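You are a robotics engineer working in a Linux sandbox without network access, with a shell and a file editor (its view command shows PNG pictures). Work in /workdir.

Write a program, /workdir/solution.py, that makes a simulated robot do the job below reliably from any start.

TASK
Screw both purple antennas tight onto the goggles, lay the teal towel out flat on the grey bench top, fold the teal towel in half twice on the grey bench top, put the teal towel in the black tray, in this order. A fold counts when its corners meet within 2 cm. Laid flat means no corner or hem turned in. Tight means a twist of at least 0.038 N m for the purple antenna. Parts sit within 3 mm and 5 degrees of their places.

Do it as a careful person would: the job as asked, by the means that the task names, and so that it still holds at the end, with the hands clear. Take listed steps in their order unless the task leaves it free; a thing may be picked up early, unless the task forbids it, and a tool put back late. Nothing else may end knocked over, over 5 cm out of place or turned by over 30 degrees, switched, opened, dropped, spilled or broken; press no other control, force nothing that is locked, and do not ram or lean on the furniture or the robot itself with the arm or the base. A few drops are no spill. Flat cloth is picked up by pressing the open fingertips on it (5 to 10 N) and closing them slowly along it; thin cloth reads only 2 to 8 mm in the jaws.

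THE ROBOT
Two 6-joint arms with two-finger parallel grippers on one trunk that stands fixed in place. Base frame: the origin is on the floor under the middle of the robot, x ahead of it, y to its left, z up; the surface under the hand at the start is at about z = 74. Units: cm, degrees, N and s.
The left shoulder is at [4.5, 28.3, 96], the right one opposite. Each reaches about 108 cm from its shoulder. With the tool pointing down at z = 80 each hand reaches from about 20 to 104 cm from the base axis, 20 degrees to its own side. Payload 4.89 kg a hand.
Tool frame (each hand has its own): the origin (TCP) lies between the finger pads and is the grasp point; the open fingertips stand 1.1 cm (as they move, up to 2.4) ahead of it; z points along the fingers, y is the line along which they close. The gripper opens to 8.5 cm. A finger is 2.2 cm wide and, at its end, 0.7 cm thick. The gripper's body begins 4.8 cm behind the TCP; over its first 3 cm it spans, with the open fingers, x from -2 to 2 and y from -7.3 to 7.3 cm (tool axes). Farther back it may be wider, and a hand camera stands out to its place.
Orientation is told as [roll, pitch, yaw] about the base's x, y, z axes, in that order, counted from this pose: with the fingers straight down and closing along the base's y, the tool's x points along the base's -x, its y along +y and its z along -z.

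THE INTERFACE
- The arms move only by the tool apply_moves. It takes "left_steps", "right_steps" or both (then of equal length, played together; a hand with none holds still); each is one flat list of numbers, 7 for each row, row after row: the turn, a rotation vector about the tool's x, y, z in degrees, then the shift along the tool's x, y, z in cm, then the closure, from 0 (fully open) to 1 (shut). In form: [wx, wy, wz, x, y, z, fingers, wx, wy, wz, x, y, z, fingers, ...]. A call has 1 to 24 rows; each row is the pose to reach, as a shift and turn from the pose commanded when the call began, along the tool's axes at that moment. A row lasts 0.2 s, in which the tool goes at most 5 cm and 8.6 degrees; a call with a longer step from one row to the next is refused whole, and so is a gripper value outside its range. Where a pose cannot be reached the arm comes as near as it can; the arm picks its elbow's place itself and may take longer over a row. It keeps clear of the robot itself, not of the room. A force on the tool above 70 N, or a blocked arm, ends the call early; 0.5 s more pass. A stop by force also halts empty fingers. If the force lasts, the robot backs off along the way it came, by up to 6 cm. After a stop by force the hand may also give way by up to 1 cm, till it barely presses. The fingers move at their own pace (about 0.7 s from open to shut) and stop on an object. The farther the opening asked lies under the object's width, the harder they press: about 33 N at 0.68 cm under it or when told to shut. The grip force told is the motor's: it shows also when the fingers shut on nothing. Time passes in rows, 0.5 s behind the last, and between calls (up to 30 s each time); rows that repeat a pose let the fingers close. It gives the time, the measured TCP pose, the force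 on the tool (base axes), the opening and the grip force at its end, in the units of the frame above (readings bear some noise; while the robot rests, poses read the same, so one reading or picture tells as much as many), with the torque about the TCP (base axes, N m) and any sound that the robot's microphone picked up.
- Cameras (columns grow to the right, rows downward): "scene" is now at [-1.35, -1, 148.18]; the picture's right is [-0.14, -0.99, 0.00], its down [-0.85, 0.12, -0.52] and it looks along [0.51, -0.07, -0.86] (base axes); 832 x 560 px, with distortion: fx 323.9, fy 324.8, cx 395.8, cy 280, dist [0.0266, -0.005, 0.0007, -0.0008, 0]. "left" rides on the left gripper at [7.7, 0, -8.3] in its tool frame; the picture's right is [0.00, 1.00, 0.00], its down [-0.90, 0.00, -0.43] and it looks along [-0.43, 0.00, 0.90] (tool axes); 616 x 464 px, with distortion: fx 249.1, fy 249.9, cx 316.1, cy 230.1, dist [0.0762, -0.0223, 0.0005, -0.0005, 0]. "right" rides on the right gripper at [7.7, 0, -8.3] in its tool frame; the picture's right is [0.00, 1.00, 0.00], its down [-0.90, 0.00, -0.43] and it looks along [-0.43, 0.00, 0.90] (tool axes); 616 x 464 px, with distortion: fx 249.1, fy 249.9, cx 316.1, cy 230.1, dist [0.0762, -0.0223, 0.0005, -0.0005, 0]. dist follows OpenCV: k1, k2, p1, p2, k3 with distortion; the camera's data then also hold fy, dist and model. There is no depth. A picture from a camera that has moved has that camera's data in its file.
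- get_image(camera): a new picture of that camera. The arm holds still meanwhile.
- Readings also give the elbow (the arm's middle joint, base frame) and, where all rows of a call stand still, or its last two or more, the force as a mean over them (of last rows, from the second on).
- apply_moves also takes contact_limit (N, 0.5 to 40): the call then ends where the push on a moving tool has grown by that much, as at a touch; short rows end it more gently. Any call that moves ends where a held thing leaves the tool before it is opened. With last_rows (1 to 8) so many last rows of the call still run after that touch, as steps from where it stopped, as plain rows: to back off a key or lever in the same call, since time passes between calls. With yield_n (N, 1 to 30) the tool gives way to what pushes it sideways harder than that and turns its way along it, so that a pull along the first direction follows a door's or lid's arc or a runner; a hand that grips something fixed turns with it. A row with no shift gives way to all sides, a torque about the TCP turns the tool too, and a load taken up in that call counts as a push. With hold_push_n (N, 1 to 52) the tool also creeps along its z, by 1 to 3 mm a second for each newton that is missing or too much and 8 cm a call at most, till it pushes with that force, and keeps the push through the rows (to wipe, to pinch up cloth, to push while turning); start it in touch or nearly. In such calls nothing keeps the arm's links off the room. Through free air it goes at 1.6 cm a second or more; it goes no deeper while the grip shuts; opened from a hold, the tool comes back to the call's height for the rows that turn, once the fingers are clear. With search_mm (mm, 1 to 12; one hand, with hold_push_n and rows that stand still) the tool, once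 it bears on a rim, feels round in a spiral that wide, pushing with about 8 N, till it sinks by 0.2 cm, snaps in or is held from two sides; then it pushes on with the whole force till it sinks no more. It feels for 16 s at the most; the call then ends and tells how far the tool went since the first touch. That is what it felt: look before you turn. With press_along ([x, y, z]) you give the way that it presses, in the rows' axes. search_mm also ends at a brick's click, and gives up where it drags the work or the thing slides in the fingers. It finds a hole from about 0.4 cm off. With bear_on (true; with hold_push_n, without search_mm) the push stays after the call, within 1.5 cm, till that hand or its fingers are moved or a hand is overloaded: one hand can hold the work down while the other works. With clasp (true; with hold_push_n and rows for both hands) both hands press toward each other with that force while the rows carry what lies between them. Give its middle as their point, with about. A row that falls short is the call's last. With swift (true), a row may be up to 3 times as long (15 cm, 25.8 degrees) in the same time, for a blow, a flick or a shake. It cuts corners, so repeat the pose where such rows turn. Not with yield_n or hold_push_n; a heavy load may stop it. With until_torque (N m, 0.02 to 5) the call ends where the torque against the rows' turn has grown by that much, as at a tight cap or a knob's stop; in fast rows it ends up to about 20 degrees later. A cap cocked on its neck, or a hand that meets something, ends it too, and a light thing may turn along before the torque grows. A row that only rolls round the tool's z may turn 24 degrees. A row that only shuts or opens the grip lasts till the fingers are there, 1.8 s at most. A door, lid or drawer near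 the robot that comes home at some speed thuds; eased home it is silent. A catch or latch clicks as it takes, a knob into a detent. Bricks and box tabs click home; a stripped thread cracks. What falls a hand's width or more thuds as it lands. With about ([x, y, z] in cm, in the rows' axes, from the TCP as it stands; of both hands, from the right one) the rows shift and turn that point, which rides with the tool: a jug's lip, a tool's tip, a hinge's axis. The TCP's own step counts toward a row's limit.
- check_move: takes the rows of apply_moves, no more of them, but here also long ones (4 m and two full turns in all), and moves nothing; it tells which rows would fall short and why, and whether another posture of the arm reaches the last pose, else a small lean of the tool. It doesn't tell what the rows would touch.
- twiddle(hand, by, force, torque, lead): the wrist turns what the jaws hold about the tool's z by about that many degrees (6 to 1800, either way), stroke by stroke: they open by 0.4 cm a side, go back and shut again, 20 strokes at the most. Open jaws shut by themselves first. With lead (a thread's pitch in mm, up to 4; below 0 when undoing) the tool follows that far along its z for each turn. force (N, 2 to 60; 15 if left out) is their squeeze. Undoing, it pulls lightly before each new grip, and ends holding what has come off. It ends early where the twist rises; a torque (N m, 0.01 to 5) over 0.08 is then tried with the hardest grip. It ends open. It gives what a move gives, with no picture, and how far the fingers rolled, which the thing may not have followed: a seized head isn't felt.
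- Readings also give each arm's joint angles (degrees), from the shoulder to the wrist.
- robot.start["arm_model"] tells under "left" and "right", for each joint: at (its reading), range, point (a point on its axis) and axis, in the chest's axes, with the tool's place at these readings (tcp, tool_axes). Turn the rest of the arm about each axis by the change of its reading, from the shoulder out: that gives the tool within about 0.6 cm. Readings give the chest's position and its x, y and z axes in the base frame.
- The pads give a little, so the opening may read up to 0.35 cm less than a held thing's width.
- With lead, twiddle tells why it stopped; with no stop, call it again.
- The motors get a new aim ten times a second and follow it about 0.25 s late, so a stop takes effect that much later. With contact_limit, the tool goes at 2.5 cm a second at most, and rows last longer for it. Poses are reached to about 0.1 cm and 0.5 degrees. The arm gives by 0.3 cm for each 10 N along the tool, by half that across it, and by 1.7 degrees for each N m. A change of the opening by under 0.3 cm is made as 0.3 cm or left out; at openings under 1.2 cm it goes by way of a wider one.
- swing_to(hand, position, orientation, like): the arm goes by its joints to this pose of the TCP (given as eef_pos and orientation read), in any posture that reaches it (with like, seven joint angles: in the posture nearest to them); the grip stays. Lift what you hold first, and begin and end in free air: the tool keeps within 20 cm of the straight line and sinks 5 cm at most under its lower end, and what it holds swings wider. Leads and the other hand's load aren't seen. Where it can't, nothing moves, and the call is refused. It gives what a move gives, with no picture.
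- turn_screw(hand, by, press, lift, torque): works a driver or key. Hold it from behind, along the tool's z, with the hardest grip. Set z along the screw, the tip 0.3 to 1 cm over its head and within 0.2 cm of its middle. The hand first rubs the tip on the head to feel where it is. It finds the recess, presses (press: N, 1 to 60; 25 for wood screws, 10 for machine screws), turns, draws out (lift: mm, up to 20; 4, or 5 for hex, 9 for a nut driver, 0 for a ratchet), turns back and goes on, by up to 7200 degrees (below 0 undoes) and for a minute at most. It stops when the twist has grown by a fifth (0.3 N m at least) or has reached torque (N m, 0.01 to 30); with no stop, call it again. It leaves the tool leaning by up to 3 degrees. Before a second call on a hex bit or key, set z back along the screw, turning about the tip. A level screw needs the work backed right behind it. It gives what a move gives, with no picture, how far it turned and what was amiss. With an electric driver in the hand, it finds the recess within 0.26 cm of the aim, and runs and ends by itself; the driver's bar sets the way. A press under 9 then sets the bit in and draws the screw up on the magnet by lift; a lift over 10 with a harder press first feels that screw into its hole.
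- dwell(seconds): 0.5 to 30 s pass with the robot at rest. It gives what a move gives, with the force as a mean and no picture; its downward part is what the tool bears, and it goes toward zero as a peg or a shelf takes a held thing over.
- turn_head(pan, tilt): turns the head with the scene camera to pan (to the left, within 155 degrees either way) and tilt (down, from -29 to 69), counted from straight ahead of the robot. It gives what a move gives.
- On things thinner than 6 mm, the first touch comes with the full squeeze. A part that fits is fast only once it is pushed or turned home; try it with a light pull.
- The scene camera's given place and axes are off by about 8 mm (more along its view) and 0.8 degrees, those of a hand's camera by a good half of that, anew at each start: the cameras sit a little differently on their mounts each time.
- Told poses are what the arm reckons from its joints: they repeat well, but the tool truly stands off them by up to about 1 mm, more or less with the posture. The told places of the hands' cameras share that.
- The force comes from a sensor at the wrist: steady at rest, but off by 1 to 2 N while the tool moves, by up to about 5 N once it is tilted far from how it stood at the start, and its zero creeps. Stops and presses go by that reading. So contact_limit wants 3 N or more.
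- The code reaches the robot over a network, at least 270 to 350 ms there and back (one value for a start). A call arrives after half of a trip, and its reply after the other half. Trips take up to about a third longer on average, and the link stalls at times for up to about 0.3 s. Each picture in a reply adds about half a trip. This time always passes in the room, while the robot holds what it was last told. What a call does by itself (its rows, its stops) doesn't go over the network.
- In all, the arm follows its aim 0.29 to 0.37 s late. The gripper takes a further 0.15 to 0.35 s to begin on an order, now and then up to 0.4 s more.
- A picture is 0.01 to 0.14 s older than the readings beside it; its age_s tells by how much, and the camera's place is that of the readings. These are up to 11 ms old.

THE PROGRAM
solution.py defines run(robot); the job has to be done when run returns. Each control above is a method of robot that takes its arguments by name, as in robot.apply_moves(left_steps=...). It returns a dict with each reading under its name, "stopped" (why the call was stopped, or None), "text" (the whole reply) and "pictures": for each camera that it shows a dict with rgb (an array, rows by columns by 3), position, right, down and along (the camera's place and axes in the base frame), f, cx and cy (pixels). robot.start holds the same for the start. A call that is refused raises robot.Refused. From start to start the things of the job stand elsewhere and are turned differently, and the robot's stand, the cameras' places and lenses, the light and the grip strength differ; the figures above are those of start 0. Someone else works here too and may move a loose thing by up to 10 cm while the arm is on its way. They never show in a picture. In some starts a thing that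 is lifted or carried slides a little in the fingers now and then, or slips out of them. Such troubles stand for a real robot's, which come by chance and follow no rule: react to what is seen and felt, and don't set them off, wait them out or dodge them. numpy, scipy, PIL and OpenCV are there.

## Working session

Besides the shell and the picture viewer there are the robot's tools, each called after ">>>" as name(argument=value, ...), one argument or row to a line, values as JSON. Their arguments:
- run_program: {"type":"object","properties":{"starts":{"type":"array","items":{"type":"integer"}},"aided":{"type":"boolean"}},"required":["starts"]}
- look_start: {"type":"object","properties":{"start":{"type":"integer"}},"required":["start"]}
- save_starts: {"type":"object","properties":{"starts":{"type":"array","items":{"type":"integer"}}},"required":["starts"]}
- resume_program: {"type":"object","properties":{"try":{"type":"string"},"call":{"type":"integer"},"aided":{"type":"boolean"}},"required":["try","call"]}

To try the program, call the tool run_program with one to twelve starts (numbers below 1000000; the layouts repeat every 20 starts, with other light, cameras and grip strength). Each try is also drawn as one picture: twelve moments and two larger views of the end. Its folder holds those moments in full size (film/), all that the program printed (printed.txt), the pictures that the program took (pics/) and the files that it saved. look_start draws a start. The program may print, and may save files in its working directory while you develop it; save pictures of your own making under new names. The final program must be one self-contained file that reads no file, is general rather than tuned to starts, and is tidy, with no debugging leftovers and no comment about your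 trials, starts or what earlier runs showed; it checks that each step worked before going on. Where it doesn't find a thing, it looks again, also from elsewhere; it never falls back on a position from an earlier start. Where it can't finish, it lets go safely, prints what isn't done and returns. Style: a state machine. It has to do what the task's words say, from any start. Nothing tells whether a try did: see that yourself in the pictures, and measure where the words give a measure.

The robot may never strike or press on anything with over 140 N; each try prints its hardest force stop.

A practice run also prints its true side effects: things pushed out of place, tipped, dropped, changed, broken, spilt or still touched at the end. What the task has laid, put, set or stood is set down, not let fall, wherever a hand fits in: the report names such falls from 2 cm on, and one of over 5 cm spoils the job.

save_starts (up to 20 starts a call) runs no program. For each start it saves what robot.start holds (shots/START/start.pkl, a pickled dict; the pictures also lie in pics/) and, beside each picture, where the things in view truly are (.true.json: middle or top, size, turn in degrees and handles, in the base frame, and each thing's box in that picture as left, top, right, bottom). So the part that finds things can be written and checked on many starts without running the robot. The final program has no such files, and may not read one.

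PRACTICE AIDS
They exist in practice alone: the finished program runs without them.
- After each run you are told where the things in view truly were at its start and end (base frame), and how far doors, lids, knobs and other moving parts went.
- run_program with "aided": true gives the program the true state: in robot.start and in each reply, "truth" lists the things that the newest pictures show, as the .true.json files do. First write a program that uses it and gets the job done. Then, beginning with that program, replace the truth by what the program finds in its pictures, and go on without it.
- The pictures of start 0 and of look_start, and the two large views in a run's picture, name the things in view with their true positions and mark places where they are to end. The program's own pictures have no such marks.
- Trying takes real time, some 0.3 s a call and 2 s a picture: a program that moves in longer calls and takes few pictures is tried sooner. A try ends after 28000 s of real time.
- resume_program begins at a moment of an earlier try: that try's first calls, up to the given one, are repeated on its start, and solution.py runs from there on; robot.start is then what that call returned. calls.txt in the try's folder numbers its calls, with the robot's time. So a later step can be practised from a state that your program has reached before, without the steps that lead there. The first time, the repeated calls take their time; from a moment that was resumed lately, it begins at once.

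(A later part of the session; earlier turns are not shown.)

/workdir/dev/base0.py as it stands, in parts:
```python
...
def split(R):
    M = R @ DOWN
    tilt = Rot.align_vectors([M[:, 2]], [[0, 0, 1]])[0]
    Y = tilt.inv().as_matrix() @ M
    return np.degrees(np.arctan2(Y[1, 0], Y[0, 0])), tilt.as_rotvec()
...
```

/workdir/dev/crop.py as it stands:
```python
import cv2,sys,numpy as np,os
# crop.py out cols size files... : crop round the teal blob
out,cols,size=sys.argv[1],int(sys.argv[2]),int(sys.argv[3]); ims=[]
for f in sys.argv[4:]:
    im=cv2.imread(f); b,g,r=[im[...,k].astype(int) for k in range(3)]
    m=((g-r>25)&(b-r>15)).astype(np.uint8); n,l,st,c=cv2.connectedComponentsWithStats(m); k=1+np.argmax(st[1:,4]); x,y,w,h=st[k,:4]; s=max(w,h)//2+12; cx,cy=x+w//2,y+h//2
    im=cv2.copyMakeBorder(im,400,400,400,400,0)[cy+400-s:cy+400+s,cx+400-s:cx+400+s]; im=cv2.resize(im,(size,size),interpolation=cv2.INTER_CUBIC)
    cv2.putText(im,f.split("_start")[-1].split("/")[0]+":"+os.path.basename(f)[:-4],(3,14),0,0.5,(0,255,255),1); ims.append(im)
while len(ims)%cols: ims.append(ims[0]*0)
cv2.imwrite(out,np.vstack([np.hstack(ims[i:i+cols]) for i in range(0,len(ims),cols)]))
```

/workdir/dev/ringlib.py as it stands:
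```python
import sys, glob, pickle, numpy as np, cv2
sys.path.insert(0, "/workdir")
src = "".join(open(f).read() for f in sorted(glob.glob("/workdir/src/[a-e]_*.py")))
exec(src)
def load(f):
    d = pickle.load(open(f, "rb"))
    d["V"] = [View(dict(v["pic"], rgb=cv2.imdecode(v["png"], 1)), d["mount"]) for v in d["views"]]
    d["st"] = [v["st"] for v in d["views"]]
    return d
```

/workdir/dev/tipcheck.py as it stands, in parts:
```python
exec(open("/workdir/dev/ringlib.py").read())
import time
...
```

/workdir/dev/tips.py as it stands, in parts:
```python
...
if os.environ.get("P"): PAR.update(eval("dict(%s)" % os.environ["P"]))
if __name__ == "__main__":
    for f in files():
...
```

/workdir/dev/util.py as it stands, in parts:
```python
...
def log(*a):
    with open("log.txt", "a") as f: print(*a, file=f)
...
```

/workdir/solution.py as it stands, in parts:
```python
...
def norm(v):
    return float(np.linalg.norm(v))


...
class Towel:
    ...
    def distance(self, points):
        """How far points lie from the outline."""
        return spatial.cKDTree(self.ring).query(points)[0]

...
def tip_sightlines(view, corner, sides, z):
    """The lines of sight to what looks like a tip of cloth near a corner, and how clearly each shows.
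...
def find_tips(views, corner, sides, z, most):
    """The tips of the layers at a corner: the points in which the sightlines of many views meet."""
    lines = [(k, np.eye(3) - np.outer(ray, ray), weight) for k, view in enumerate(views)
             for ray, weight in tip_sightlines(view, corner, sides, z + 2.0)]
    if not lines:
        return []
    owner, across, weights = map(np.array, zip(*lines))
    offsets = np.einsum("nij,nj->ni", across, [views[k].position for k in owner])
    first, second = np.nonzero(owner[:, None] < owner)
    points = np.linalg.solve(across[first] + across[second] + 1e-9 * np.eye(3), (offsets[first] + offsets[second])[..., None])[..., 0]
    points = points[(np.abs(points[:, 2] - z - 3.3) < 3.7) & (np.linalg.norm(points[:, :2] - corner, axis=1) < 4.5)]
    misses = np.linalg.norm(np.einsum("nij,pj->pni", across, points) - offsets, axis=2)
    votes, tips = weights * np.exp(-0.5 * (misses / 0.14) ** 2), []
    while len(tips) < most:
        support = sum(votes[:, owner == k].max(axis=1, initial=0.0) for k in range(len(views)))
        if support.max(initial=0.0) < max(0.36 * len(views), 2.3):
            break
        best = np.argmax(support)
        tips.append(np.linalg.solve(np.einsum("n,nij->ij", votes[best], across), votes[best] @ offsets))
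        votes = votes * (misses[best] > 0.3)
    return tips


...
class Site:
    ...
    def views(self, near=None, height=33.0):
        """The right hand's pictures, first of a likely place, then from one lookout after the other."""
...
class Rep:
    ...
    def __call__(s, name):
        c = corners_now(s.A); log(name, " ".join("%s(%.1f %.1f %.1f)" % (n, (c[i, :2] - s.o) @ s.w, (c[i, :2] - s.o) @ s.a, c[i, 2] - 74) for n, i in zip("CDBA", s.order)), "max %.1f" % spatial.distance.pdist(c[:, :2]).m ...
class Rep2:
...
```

```bash
cd /workdir; grep -h "OFFSET = " runs/06[5-9]_start*/solution.py runs/07*_start*/solution.py | grep -v WRIST | cut -c1-20 | uniq -c; cat > dev/rg.py <<'E'
import sys; sys.path.insert(0,"/workdir/dev")
from ringlib import *
from multiprocessing import Pool
def tips_sup(views, corner, sides, z, most, least=1.8):
    lines = [(k, np.eye(3) - np.outer(ray, ray), weight) for k, view in enumerate(views) for ray, weight in tip_sightlines(view, corner, sides, z + 2.0)]
    if not lines: return []
    owner, across, weights = map(np.array, zip(*lines))
    offsets = np.einsum("nij,nj->ni", across, [views[k].position for k in owner])
    first, second = np.nonzero(owner[:, None] < owner)
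    points = np.linalg.solve(across[first] + across[second] + 1e-9 * np.eye(3), (offsets[first] + offsets[second])[..., None])[..., 0]
    points = points[(np.abs(points[:, 2] - z - 3.3) < 3.7) & (np.linalg.norm(points[:, :2] - corner, axis=1) < 4.5)]
    misses = np.linalg.norm(np.einsum("nij,pj->pni", across, points) - offsets, axis=2)
    votes, tips = weights * np.exp(-0.5 * (misses / 0.14) ** 2), []
    while len(tips) < most:
        support = sum(votes[:, owner == k].max(axis=1, initial=0.0) for k in range(len(views)))
        if support.max(initial=0.0) < least: break
        best = np.argmax(support)
        tips.append((np.linalg.solve(np.einsum("n,nij->ij", votes[best], across), votes[best] @ offsets), support[best]))
        votes = votes * (misses[best] > 0.3)
    return tips
def one(f):
    d = load(f); c = d["corners"]
    T = tips_sup(d["V"], d["tip"], d["sides"], d["z"], 6)
    loc = lambda p: "(%.1f %.1f %.1f)" % (*((p[:2] - d["tip"]) @ d["sides"].T), p[2] - 74)
    return "%s %s n%d true %.2f %s\n      %s" % (f[5:].replace("_start", " ").replace(".pkl", ""), d["tag"], len(d["V"]), spatial.distance.pdist(c[:, :2]).max(), "".join(map(loc, c)),
        " ".join("%s s%.1f%s" % (loc(p), s, "" if np.linalg.norm(c - p, axis=1).min() < 0.6 else "X") for p, s in T))
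if __name__ == "__main__":
    with Pool(8) as P: print("\n".join(P.map(one, sorted(glob.glob("runs/073*/ring*.pkl")))))
E
time python3 dev/rg.py; nproc
```

```text
     13     OFFSET = 0.75  #
      1     OFFSET = 1.1
      1     OFFSET = 0.75  #
      1     OFFSET = 1.1
      1     OFFSET = 0.75  #
      1     OFFSET = 1.1
      1     OFFSET = 0.75  #
      1     OFFSET = 1.1
      1     OFFSET = 0.75  #
      1     OFFSET = 1.1
      1     OFFSET = 0.75  #
      1     OFFSET = 1.1
      1     OFFSET = 0.75  #
      1     OFFSET = 1.1
      1     OFFSET = 0.75  #
      1     OFFSET = 1.1
      1     OFFSET = 0.75  #
      1     OFFSET = 1.1
      1     OFFSET = 0.75  #
      1     OFFSET = 1.1
      1     OFFSET = 0.75  #
      1     OFFSET = 1.1
      1     OFFSET = 0.75  #
      1     OFFSET = 1.1
     24     OFFSET = 0.9  # 
     24     OFFSET = 1.1  # 
073 300/ring1 left2 n9 true 1.84 (0.2 0.2 0.5)(-0.1 2.0 1.3)
      (0.7 0.5 0.6) s7.0 (0.2 2.2 1.3) s2.4
073 300/ring2 left4 n9 true 1.03 (0.4 0.4 0.7)(-0.0 0.8 1.1)(0.1 0.9 2.4)(-0.2 1.3 0.3)
      (0.2 1.6 0.4) s5.7 (0.4 0.9 1.1) s5.7 (0.4 1.2 2.7) s5.5 (0.8 0.6 0.7) s1.9
073 300/ring3 right4 n8 true 1.72 (0.2 0.3 1.2)(0.3 0.2 2.7)(0.0 0.5 1.7)(-0.7 1.5 0.7)
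      (-0.3 1.7 0.8) s6.7 (0.3 0.7 1.9) s6.7 (0.6 0.3 2.8) s6.1
073 301/ring1 left2 n9 true 1.60 (0.7 0.3 0.3)(0.7 1.9 0.9)
      (1.0 0.6 0.4) s7.8 (1.3 2.1 1.0) s4.9X
073 301/ring2 left4 n9 true 1.63 (0.4 0.6 1.6)(0.8 0.0 0.4)(0.1 0.9 0.3)(0.4 1.6 2.3)
      (0.4 1.2 0.4) s6.6 (1.0 0.3 0.7) s6.1 (0.9 2.0 2.5) s4.6X (0.8 1.0 1.7) s1.8
073 301/ring3 right4 n9 true 1.30 (-0.5 -0.3 1.1)(-0.1 0.6 5.4)(-0.4 -0.7 2.7)(-0.9 0.0 4.4)
      (-0.1 0.1 1.2) s5.4 (-0.4 0.4 4.6) s4.8X (-0.1 -0.3 3.0) s3.7 (0.3 0.9 5.7) s3.2X (1.5 -0.5 3.0) s2.7X (-0.1 3.1 3.8) s1.8X
073 302/ring1 left2 n9 true 1.50 (-0.0 0.2 0.3)(-0.1 1.7 1.0)
      (0.5 0.4 0.4) s7.2 (0.7 1.9 1.3) s3.0X
073 302/ring2 left4 n9 true 3.21 (-0.1 -0.2 1.7)(-0.1 0.5 1.1)(-0.3 0.7 0.3)(-0.2 3.0 2.5)
      (0.1 1.0 0.4) s6.8 (0.5 0.2 1.8) s5.9X (0.5 3.5 2.5) s3.2X (0.3 2.1 1.9) s3.2X
073 302/ring3 right4 n9 true 2.90 (-0.2 0.6 2.8)(-0.2 1.1 1.2)(0.3 1.5 0.7)(0.7 3.5 4.1)
      (-0.1 0.9 2.9) s7.1 (0.1 1.5 1.4) s5.8 (0.8 3.3 4.1) s3.7
073 302/ring4 left2 n9 true 2.04 (0.1 0.5 0.7)(-0.1 2.5 1.3)
      (0.6 0.7 0.6) s7.0 (0.4 2.7 1.6) s1.8X
073 302/ring5 left4 n9 true 1.42 (0.2 0.1 2.7)(0.3 -0.0 0.8)(-0.3 0.3 1.1)(-0.6 1.0 0.3)
      (0.2 0.6 1.3) s7.2 (-0.2 1.4 0.5) s6.8 (0.7 0.7 2.9) s6.1X (0.9 0.1 0.8) s2.5
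073 302/ring6 right4 n9 true 1.77 (0.2 0.4 2.3)(-0.2 0.7 1.4)(-0.3 0.9 0.7)(-0.9 1.9 0.7)
      (-0.6 2.1 0.8) s8.3 (-0.1 1.0 1.6) s6.5 (0.3 0.6 2.5) s6.4 (-0.2 1.2 1.0) s3.4
073 303/ring1 left2 n9 true 1.73 (0.1 -0.2 0.3)(0.5 1.5 0.9)
      (0.5 0.2 0.4) s8.5X (1.1 1.8 1.2) s4.0X
073 303/ring2 left4 n9 true 0.64 (0.6 0.1 0.7)(0.1 0.6 0.3)(0.4 0.6 2.4)(0.5 0.5 1.8)
      (0.7 0.8 2.6) s7.1 (0.4 0.7 0.4) s7.1 (0.9 0.1 0.7) s5.0
073 303/ring3 left2 n9 true 1.61 (0.2 0.1 0.6)(0.0 1.7 1.4)
      (0.7 0.4 0.6) s7.7 (0.9 2.1 1.3) s2.6X
073 303/ring4 left4 n9 true 1.30 (0.1 0.3 0.9)(0.4 1.0 0.5)(-0.4 1.4 2.1)(-0.1 1.6 0.3)
      (0.5 0.5 1.1) s7.5 (0.1 1.8 0.4) s5.2 (0.0 1.6 2.3) s4.8
073 303/ring5 left2 n9 true 1.75 (0.3 -0.1 0.6)(0.7 1.6 1.3)
      (0.8 0.3 0.5) s7.2 (1.3 2.0 1.4) s2.0X
073 303/ring6 left4 n9 true 0.81 (0.3 0.5 2.7)(0.5 0.5 1.3)(0.2 0.8 0.8)(0.0 1.2 0.3)
      (0.3 1.4 0.4) s6.8 (0.6 0.8 2.8) s6.5 (0.6 0.7 0.7) s3.7 (0.7 0.5 1.3) s2.1
073 303/ring7 right4 n9 true 1.84 (-0.1 0.1 2.5)(0.1 0.3 1.9)(-0.2 0.4 1.3)(-1.3 1.4 0.7)
      (-0.7 1.7 0.8) s8.2X (0.2 0.4 2.7) s6.6 (0.1 0.7 1.4) s6.0 (1.8 0.3 3.2) s2.0X
073 304/ring1 left2 n9 true 2.42 (-0.1 0.0 0.4)(0.1 2.4 1.1)
      (0.4 0.4 0.4) s7.1X (0.7 2.8 1.2) s2.4X
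073 304/ring2 left4 n9 true 1.39 (0.1 0.8 1.9)(0.1 1.0 1.3)(0.7 0.8 0.8)(0.4 2.1 0.3)
      (0.5 1.1 2.0) s7.8 (0.5 2.5 0.3) s5.6 (0.7 1.3 0.8) s2.6
073 304/ring3 left2 n9 true 1.60 (0.4 0.1 0.8)(0.3 1.7 0.9)
      (0.8 0.5 0.5) s6.2X (0.9 2.1 1.0) s4.9X
073 304/ring4 left4 n9 true 1.12 (0.2 0.2 1.3)(0.4 0.5 0.7)(0.0 1.1 0.3)(-0.4 1.2 1.6)
      (0.5 0.4 1.3) s7.5 (-0.1 1.2 1.8) s6.6 (0.1 1.4 0.4) s2.8
073 304/ring5 right4 n9 true 0.95 (0.7 0.5 1.9)(0.6 0.8 0.8)(1.0 0.1 0.7)(0.8 1.0 2.8)
      (0.8 1.0 1.0) s8.5 (1.1 0.4 0.9) s5.6 (0.9 0.8 2.4) s3.4 (4.3 0.4 1.2) s2.5X (1.5 1.2 2.8) s2.4X
073 305/ring1 left2 n9 true 2.02 (0.2 0.0 0.3)(0.4 2.0 1.3)
      (0.7 0.3 0.4) s8.6X
073 305/ring2 left4 n9 true 1.03 (0.2 0.5 0.8)(0.1 0.5 1.4)(1.0 0.5 0.3)(0.7 1.4 4.2)
      (0.6 0.9 1.6) s7.6X (1.1 1.5 4.0) s4.2 (1.1 0.9 0.2) s2.7 (0.3 2.3 2.7) s2.0X
073 305/ring3 right4 n7 true 2.12 (0.1 0.5 2.5)(0.7 -0.2 2.6)(-0.3 1.1 3.9)(1.2 -0.4 2.0)
      (0.0 1.5 4.0) s4.3 (1.0 0.2 2.7) s4.2 (0.3 0.9 2.6) s3.6 (3.5 0.7 4.0) s3.2X (2.3 0.1 3.1) s2.1X
073 305/ring4 left2 n9 true 2.00 (-0.0 0.3 0.9)(0.1 2.3 1.1)
      (0.4 0.5 0.7) s7.6 (0.7 2.6 1.3) s3.1X
073 305/ring5 left4 n9 true 1.41 (-0.1 0.3 2.2)(0.1 0.7 1.5)(0.8 0.3 1.1)(-0.3 1.2 0.3)
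      (0.4 0.7 2.4) s7.8X (0.2 1.6 0.5) s6.8X (1.4 0.6 0.5) s2.1X
073 305/ring6 right4 n7 true 1.30 (0.6 0.3 1.7)(0.7 0.2 1.1)(0.5 0.7 2.3)(0.3 1.4 0.7)
      (0.7 1.8 0.8) s5.7 (0.7 1.1 2.7) s4.2X (2.4 0.8 3.1) s2.3X (1.6 0.6 0.1) s2.0X
073 306/ring1 left2 n9 true 1.84 (0.4 0.3 0.9)(0.1 2.2 1.4)
      (0.7 0.6 0.8) s7.1 (0.8 2.4 1.2) s2.3X
073 306/ring2 left4 n9 true 1.32 (0.0 0.6 0.9)(0.1 0.7 2.2)(1.1 1.0 0.6)(0.1 1.9 0.3)
      (0.5 0.8 0.9) s7.2 (0.4 1.2 2.6) s5.1X (0.3 2.2 0.4) s4.8
073 306/ring3 right4 n7 true 1.17 (0.3 0.1 1.6)(0.5 0.2 2.7)(0.7 0.4 1.0)(-0.3 0.9 1.6)
      (-0.1 1.1 1.4) s6.4 (0.9 0.4 2.9) s6.2 (0.7 0.3 1.5) s5.6 (2.5 0.1 3.0) s5.3X
073 307/ring1 left2 n9 true 1.70 (1.0 0.4 0.7)(0.9 2.1 0.9)
      (1.2 0.6 0.5) s6.0 (1.5 2.3 0.9) s3.8X
073 307/ring2 left4 n9 true 1.73 (0.4 0.1 1.3)(0.4 0.9 0.9)(1.3 1.0 2.1)(0.2 1.9 0.3)
      (0.3 2.2 0.2) s7.0 (0.8 0.4 1.3) s6.1 (1.4 1.4 2.3) s5.2 (0.5 1.3 0.6) s3.3
073 307/ring3 right4 n9 true 4.53 (1.2 0.8 0.9)(1.7 -0.1 1.3)(2.7 0.4 2.0)(0.3 3.9 0.9)
      (2.1 0.2 1.5) s8.6 (1.6 1.2 1.0) s8.5 (0.7 4.2 0.9) s7.4 (3.1 0.8 2.3) s3.4 (1.7 4.4 1.0) s3.0X
073 307/ring4 left2 n9 true 1.50 (0.9 0.4 0.3)(0.9 1.9 1.0)
      (1.1 0.6 0.4) s7.0 (1.5 2.2 1.0) s4.5X
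073 307/ring5 left4 n9 true 0.71 (0.2 0.5 1.5)(0.3 0.7 0.8)(0.4 1.0 2.3)(0.3 1.2 0.3)
      (0.5 0.8 1.4) s5.8 (0.8 1.4 2.3) s5.7 (0.4 1.7 0.2) s4.3
073 307/ring6 left2 n9 true 1.70 (0.8 0.3 0.3)(0.9 2.0 1.0)
      (1.1 0.5 0.3) s6.8 (1.5 2.4 0.9) s2.9X
073 307/ring7 left4 n9 true 2.09 (0.2 0.4 0.3)(0.5 0.1 1.2)(0.6 0.3 2.1)(-0.2 2.1 2.0)
      (0.4 0.8 0.2) s5.8 (0.8 0.6 2.1) s4.1 (0.7 0.3 0.8) s4.1 (1.3 0.9 0.9) s3.6X (0.2 2.1 2.5) s3.2X (-0.3 2.2 2.2) s2.8
073 307/ring8 right4 n9 true 0.78 (-0.6 -0.3 2.9)(-0.7 0.4 4.1)(-1.0 0.1 2.1)(-1.1 0.3 0.8)
      (-0.8 0.2 2.0) s7.3 (-0.9 0.6 1.0) s6.2 (-0.3 -0.0 2.9) s5.2 (-0.1 -0.1 3.4) s2.6X
073 312/ring1 left2 n9 true 1.71 (0.5 -0.2 0.3)(0.7 1.5 0.9)
      (0.8 0.3 0.4) s8.2 (1.2 2.0 1.1) s4.2X
073 312/ring2 left4 n9 true 2.22 (0.4 0.4 1.6)(0.3 0.9 0.8)(0.2 1.5 0.3)(-0.1 2.6 2.6)
      (0.7 0.6 1.6) s6.1 (0.3 1.6 0.2) s5.9 (0.4 2.9 2.5) s3.8 (0.6 1.5 1.5) s3.8X
073 312/ring3 left2 n9 true 1.73 (0.4 0.1 0.3)(0.2 1.8 1.2)
      (0.7 0.5 0.4) s8.0 (0.9 2.2 1.3) s2.2X
073 312/ring4 left4 n9 true 1.06 (-0.0 0.8 1.1)(0.7 1.1 0.5)(0.2 1.7 0.3)(0.7 1.5 2.6)
      (0.3 0.9 1.2) s7.6 (1.2 1.9 2.7) s3.7X (0.4 1.9 0.0) s2.5
073 312/ring5 right4 n8 true 1.30 (0.2 -0.4 0.7)(-0.6 0.3 4.2)(0.4 0.6 0.7)(-0.8 0.0 2.0)
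      (-0.2 0.8 4.4) s7.2X (-0.4 0.3 2.0) s5.5 (0.5 -0.1 0.9) s2.6
073 315/ring1 left2 n9 true 1.04 (-0.2 0.2 0.5)(-0.6 1.2 1.3)
      (0.1 0.5 0.5) s6.4 (0.0 1.5 1.6) s2.0X
073 315/ring2 left4 n9 true 2.45 (-0.0 0.1 0.8)(0.0 0.4 1.6)(-0.5 0.6 1.1)(0.4 2.5 2.3)
      (-0.0 0.8 1.1) s6.0 (0.3 0.9 2.1) s4.4X (1.0 3.0 2.5) s2.1X (0.2 0.4 0.4) s2.1
073 315/ring3 right4 n8 true 2.12 (0.5 0.4 2.3)(0.5 0.2 0.7)(-0.3 1.5 1.0)(0.9 2.4 3.4)
      (0.3 2.0 1.2) s7.3X (0.9 0.8 0.9) s6.2X (0.9 1.0 2.7) s5.5X (3.8 1.3 3.9) s2.8X
073 316/ring1 left2 n9 true 1.70 (0.3 0.2 0.6)(0.3 1.9 0.9)
      (0.8 0.5 0.5) s6.8 (0.9 2.1 1.0) s4.1X
073 316/ring2 left4 n9 true 1.10 (0.0 0.9 1.2)(-0.3 1.2 1.7)(0.4 1.3 0.7)(0.1 2.0 0.3)
      (0.2 1.4 1.9) s7.6 (0.3 2.3 0.4) s5.2
073 316/ring3 right4 n9 true 2.26 (0.1 0.2 2.6)(0.1 0.2 1.2)(0.4 -0.4 1.5)(-0.8 1.4 0.7)
      (-0.4 1.8 0.8) s8.1 (0.6 -0.1 1.7) s5.8 (0.2 0.6 1.3) s5.7 (0.4 0.7 3.0) s3.3X (2.9 0.5 3.6) s2.8X
073 316/ring4 left2 n9 true 1.60 (0.4 0.3 0.7)(0.4 1.9 1.3)
      (0.8 0.5 0.5) s7.2 (1.0 2.1 1.3) s2.7X
073 316/ring5 left4 n9 true 1.21 (0.1 0.3 0.9)(0.7 0.5 0.5)(-0.4 1.0 2.0)(0.1 1.1 0.3)
      (0.0 1.3 2.1) s7.3 (0.4 0.6 1.0) s4.0 (0.3 1.5 0.2) s2.6
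073 316/ring6 right4 n9 true 0.76 (-0.3 -0.2 4.4)(-0.1 -0.5 1.6)(-0.4 -0.4 2.7)(0.1 -0.9 3.0)
      (-0.1 0.1 4.7) s6.9 (-0.2 -0.3 1.5) s6.6 (-0.3 -0.2 2.8) s6.1 (0.1 -0.8 3.1) s5.4 (1.4 -0.3 4.8) s5.0X (-0.3 3.4 1.1) s2.6X
073 319/ring1 left2 n9 true 1.36 (0.1 0.0 0.3)(-0.4 1.3 1.2)
      (0.6 0.3 0.4) s7.6X (-0.0 1.5 1.1) s4.0
073 319/ring2 left4 n9 true 2.65 (-0.1 0.2 1.7)(0.2 0.8 1.1)(0.3 1.2 0.3)(0.6 2.8 2.7)
      (0.4 0.6 1.7) s7.1 (0.5 1.7 0.2) s2.0
073 319/ring3 right4 n9 true 1.63 (0.4 0.6 3.0)(-0.3 -0.7 1.8)(-0.4 -0.7 0.7)(-0.9 -0.4 2.2)
      (-0.4 -0.3 2.3) s7.1 (1.1 -0.6 2.7) s4.6X (0.1 -0.5 0.6) s4.0X (0.2 -0.7 2.3) s2.9X (1.0 0.8 3.2) s2.6X
2
real	0m13.491s
user	0m23.559s
sys	0m1.828s
```

```bash
cd /workdir; grep -hE "^(PICK|GRIP|   w|LAID|OPEN|FOLD2)" runs/073_start*/log.txt | sed -E 's/C\([^)]*\) D\([^)]*\) //; s/ max.*//' | paste - - - - - - | sed 's/\t/ | /g' | cut -c1-260
```

```text
PICK B(1.7 -0.6 1.3) A(-0.2 -0.3 0.5) | GRIP B(4.7 0.3 4.3) A(2.6 0.3 4.6) |    w [0.68, 0.75] | LAID B(-1.9 -0.2 3.9) A(-4.0 -0.0 4.3) | OPEN B(-0.3 -0.6 1.1) A(-0.4 -0.5 2.4) | FOLD2 B(-0.3 -0.6 1.1) A(-0.4 -0.5 2.4)
PICK B(1.5 -0.1 0.9) A(-0.1 -0.0 0.3) | GRIP B(3.0 0.8 5.1) A(2.8 2.0 4.4) |    w [0.6, 1.4] | LAID B(-3.4 0.8 4.9) A(-3.7 1.9 4.4) | OPEN B(-0.3 -0.4 1.6) A(-1.3 -0.3 2.3) | FOLD2 B(-0.3 -0.4 1.6) A(-1.3 -0.3 2.3)
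PICK B(1.5 -0.3 1.0) A(-0.0 -0.3 0.3) | GRIP B(2.9 0.0 4.9) A(2.4 -0.1 2.9) |    w [0.36, 0.41] | LAID B(-3.5 -0.5 4.7) A(-4.5 -0.2 3.4) | OPEN B(0.6 -0.5 1.7) A(-2.6 -0.7 2.5) | FOLD2 B(0.6 -0.5 1.7) A(-2.6 -0.7 2.5)
PICK B(1.9 -0.6 1.3) A(-0.2 -0.3 0.7) | GRIP B(4.4 0.0 4.3) A(1.7 0.3 2.9) |    w [0.6, 0.6] | LAID B(-1.9 -0.2 4.2) A(-4.7 -0.1 2.9) | OPEN B(0.1 -0.7 1.1) A(0.4 -0.2 2.7) | FOLD2 B(0.1 -0.7 1.1) A(0.4 -0.2 2.7)
PICK B(1.5 0.2 0.9) A(-0.2 -0.1 0.3) | GRIP B(2.9 0.5 4.8) A(2.7 2.0 4.5) |    w [0.66, 0.66] | LAID B(-3.3 0.2 4.4) A(-3.6 1.7 4.5) | OPEN B(-0.3 -0.1 2.1) A(-2.0 1.4 4.5) | FOLD2 B(-0.3 -0.2 1.8) A(-0.4 -0.3 2.4)
PICK B(1.5 -0.4 1.4) A(-0.1 -0.3 0.6) | GRIP B(2.9 0.6 5.2) A(2.7 1.9 4.7) |    w [0.45, 1.33] | LAID B(-3.4 0.2 5.1) A(-3.6 1.4 4.6) | OPEN B(0.8 -0.5 0.9) A(-1.9 -0.8 3.3) | FOLD2 B(0.8 -0.5 0.9) A(-0.3 -0.9 2.1)
PICK B(1.5 0.2 1.3) A(-0.1 -0.3 0.6) | GRIP B(3.0 0.7 4.9) A(1.8 0.5 3.1) |    w [0.73, 1.4] | LAID B(-3.3 0.3 4.6) A(-4.7 0.1 2.9) | OPEN B(0.2 -0.2 1.3) A(0.2 -0.4 2.7) | FOLD2 B(0.2 -0.2 1.3) A(0.2 -0.4 2.7)
PICK B(2.3 0.0 1.1) A(-0.1 -0.2 0.4) | GRIP B(3.2 0.5 4.4) A(2.5 -0.1 2.5) |    w [0.68, 0.64] | LAID B(-3.3 0.1 4.4) A(-4.2 -0.3 2.5) | OPEN B(0.2 -0.5 1.3) A(0.4 -0.5 1.9) | FOLD2 B(0.2 -0.5 1.3) A(0.4 -0.5 1.9)
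PICK B(1.4 -0.3 0.9) A(-0.2 -0.1 0.8) | GRIP B(3.3 0.3 4.8) A(3.1 0.6 4.4) |    w [0.73, 1.21] | LAID B(-3.0 -0.1 4.4) A(-3.3 0.2 4.1) | OPEN B(0.3 -0.4 1.3) A(-2.2 -0.8 2.9) | FOLD2 B(0.3 -0.4 1.3) A(-0.7 -0.9 1.6)
PICK B(2.0 -0.0 1.3) A(-0.0 -0.2 0.3) | GRIP B(3.0 1.0 5.3) A(1.8 0.6 2.3) |    w [0.71, 0.68] | LAID B(-3.0 0.2 4.7) A(-5.2 0.4 2.7) | OPEN B(-0.6 -0.8 1.4) A(-1.4 -0.1 4.2) | FOLD2 B(-0.6 -0.8 1.4) A(-1.4 -0.1 4.2)
PICK B(1.9 -0.1 1.1) A(-0.1 -0.2 0.9) | GRIP B(3.2 0.1 4.8) A(1.8 0.2 2.8) |    w [0.78, 0.65] | LAID B(-3.0 -0.6 4.3) A(-4.9 -0.2 2.6) | OPEN B(0.2 -0.6 1.5) A(0.5 -0.8 2.2) | FOLD2 B(0.2 -0.6 1.5) A(0.5 -0.8 2.2)
PICK B(1.7 -0.4 1.4) A(-0.1 -0.2 0.9) | GRIP B(3.7 0.5 5.1) A(2.7 0.0 3.3) |    w [0.53, 0.66] | LAID B(-2.7 -0.0 4.8) A(-4.0 -0.4 3.5) | OPEN B(0.9 -0.8 0.9) A(0.8 -0.8 2.2) | FOLD2 B(0.9 -0.8 0.9) A(0.8 -0.8 2.2)
PICK B(1.6 -0.1 0.9) A(-0.1 -0.1 0.7) | GRIP B(3.1 0.5 5.0) A(2.8 1.3 4.6) |    w [0.44, 0.44] | LAID B(-3.3 0.3 4.7) A(-3.6 1.0 4.3) | OPEN B(1.1 0.1 1.5) A(-0.9 2.0 3.6) | FOLD2 B(1.1 -0.0 1.3) A(0.2 0.8 2.1)
PICK B(1.4 0.0 1.0) A(-0.1 0.0 0.3) | GRIP B(3.0 0.3 4.8) A(2.8 1.1 4.3) |    w [0.56, 0.6] | LAID B(-3.2 0.1 4.6) A(-3.6 0.9 4.2) | OPEN B(0.2 -0.5 1.5) A(-0.3 -0.2 2.3) | FOLD2 B(0.2 -0.5 1.5) A(-0.3 -0.2 2.3)
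PICK B(1.7 -0.0 1.0) A(-0.0 -0.0 0.3) | GRIP B(2.6 1.0 3.4) A(2.4 0.3 2.5) |    w [0.72, 0.8] | LAID B(-4.0 0.5 3.4) A(-4.2 -0.1 2.4) | OPEN B(-0.2 -0.1 2.2) A(-2.3 -0.6 2.1) | FOLD2 B(-0.2 -0.1 2.1) A(-2.0 -0.8 2.0)
PICK B(1.5 0.1 0.9) A(-0.2 -0.1 0.3) | GRIP B(2.9 0.9 5.2) A(2.8 2.3 4.6) |    w [0.46, 0.72] | LAID B(-3.4 0.7 5.0) A(-3.7 2.1 4.5) | OPEN B(0.5 -0.2 1.6) A(-2.1 -0.4 2.5) | FOLD2 B(0.5 -0.2 1.6) A(-1.7 -0.5 2.6)
PICK B(1.5 -0.2 1.2) A(-0.2 -0.0 0.3) | GRIP B(3.0 0.2 4.9) A(2.7 0.6 4.1) |    w [0.49, 0.68] | LAID B(-3.4 -0.1 4.8) A(-3.7 0.3 4.1) | OPEN B(0.4 -0.9 1.1) A(-0.4 -0.2 2.6) | FOLD2 B(0.4 -0.9 1.1) A(-0.4 -0.2 2.6)
PICK B(0.8 -0.4 1.3) A(-0.2 -0.1 0.5) | GRIP B(2.8 1.0 4.9) A(2.5 0.4 3.3) |    w [0.67, 0.7] | LAID B(-3.5 0.7 4.8) A(-4.0 0.1 3.4) | OPEN B(-0.2 -0.1 1.6) A(-2.3 0.2 2.3) | FOLD2 B(-0.2 -0.1 1.6) A(-2.3 0.2 2.3)
PICK B(1.5 -0.2 0.9) A(-0.2 -0.2 0.6) | GRIP B(3.1 0.7 4.9) A(2.9 0.9 4.5) |    w [0.59, 0.59] | LAID B(-3.2 0.4 4.9) A(-3.5 0.6 4.5) | OPEN B(0.7 -0.5 1.4) A(-2.2 -0.7 4.0) | FOLD2 B(0.7 -0.5 1.2) A(0.4 -0.8 1.7)
PICK B(1.5 -0.2 1.3) A(-0.1 -0.2 0.7) | GRIP B(2.9 1.2 5.4) A(2.8 1.2 4.6) |    w [0.48, 1.2] | LAID B(-3.5 0.7 5.3) A(-3.7 0.7 4.6) | OPEN B(0.4 -0.6 0.9) A(-0.3 -1.0 2.0) | FOLD2 B(0.4 -0.6 0.9) A(-0.3 -1.0 2.0)
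PICK B(1.2 -0.6 1.2) A(-0.1 -0.2 0.3) | GRIP B(2.6 0.2 5.5) A(1.2 0.9 2.7) |    w [0.59, 0.44] | LAID B(-3.5 -0.3 5.3) A(-5.1 0.3 3.4) | OPEN B(0.3 -0.8 1.7) A(-2.3 -0.3 2.7) | FOLD2 B(0.3 -0.8 1.7) A(-2.3 -0.3 2.7)
```

```bash
cd /workdir; cat > dev/sg2.py <<'E'
import re,glob,sys,numpy as np
P=lambda s: np.array([[float(x) for x in m.split()] for m in re.findall(r"[CDBA]\(([^)]*)\)",s)])
m=lambda a: max(np.linalg.norm(p[:2]-q[:2]) for p in a for q in a)
for run in ("068","069","070","072","073"):
    F,E=[],[]
    for f in sorted(glob.glob("runs/%s_start*/log.txt"%run)):
        f2=None
        for l in open(f):
            if l.startswith("FOLD2"): f2=P(l)
            if l.startswith("END") and f2 is not None:
                e=P(l)
                if len(e)==4 and m(f2)<=2 and m(e)<3: F.append(f2[:,:2]-f2[:,:2].mean(0)); E.append(e[:,:2]-e[:,:2].mean(0))
                f2=None
    if F:
        F,E=np.array(F),np.array(E); print(run,len(F),"F2",F.mean(0).round(2).tolist(),"\n   END",E.mean(0).round(2).tolist(),"sd",E.std(0).round(2).tolist(),"\n   ",np.round([m(e) for e in E],1))
E
python3 dev/sg2.py; ls runs/073_start303/pics | grep right.png | tr '\n' ' '; grep -n "check_tray" runs/073_start303/log.txt; grep -E "get_image" runs/073_start303/calls.txt | awk '{print $1,$2,$3,$4,$5,$6}' | grep -E " (38[0-3]|80[3-6]|117[7-9]|118[0-1])\." 
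```

```text
068 7 F2 [[-0.09, -0.26], [0.21, 0.14], [0.54, -0.1], [-0.66, 0.22]] 
   END [[-0.43, -0.33], [0.11, 0.07], [0.74, 0.23], [-0.43, 0.03]] sd [[0.46, 0.41], [0.13, 0.21], [0.32, 0.2], [0.28, 0.35]] 
    [2.9 1.1 1.2 1.4 1.9 1.7 0.7]
069 10 F2 [[-0.53, -0.14], [0.14, 0.24], [0.45, -0.31], [-0.06, 0.2]] 
   END [[-0.3, 0.4], [-0.13, -0.03], [0.4, -0.33], [0.04, -0.03]] sd [[0.51, 0.51], [0.28, 0.45], [0.28, 0.3], [0.63, 0.38]] 
    [1.2 2.4 1.4 1.5 1.8 1.8 2.1 1.2 0.9 1.6]
070 8 F2 [[-0.35, -0.02], [0.2, 0.18], [0.55, 0.02], [-0.41, -0.18]] 
   END [[-0.07, 0.26], [0.06, -0.04], [0.35, -0.01], [-0.34, -0.21]] sd [[0.5, 0.59], [0.58, 0.47], [0.35, 0.32], [0.51, 0.54]] 
    [1.8 2.2 1.4 2.2 1.6 1.4 1.5 2.1]
072 8 F2 [[-0.15, -0.12], [0.24, 0.38], [0.28, -0.15], [-0.36, -0.1]] 
   END [[-0.37, -0.03], [0.13, 0.26], [0.13, -0.07], [0.1, -0.17]] sd [[0.42, 0.26], [0.3, 0.22], [0.28, 0.24], [0.43, 0.25]] 
    [1.4 1.5 1.5 1.1 1.1 0.8 1.  1.2]
073 13 F2 [[-0.35, -0.11], [0.18, 0.29], [0.29, -0.09], [-0.12, -0.09]] 
   END [[-0.39, -0.31], [0.15, 0.13], [0.21, 0.1], [0.02, 0.09]] sd [[0.59, 0.58], [0.21, 0.2], [0.21, 0.37], [0.47, 0.36]] 
    [1.7 1.3 1.8 2.3 1.6 1.8 1.  2.1 1.3 1.2 1.3 2.3 0.8]
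000_right.png 005_right.png 009_right.png 012_right.png 029_right.png 051_right.png 054_right.png 074_right.png 117_right.png 132_right.png 203_right.png 206_right.png 224_right.png 225_right.png 228_right.png 230_right.png 256_right.png 272_right.png 274_right.png 290_right.png 314_right.png 339_right.png 353_right.png 421_right.png 424_right.png 441_right.png 442_right.png 445_right.png 448_right.png 472_right.png 489_right.png 491_right.png 506_right.png 531_right.png 544_right.png 610_right.png 613_right.png 629_right.png 630_right.png 632_right.png 634_right.png 636_right.png 638_right.png 640_right.png 642_right.png 644_right.png 646_right.png 648_right.png 73:STATE check_tray t 380
154:STATE check_tray t 803
224:STATE check_tray t 1177
187 383.0 s get_image  
188 383.7 s get_image  
391 805.8 s get_image  
392 806.5 s get_image  
571 1180.3 s get_image  
572 1181.0 s get_image  
```

```bash
cd /workdir; python3 dev/crop.py v/t303.png 3 420 runs/073_start303/pics/{225,442,630}_right.png
```

```text
(no output)
```

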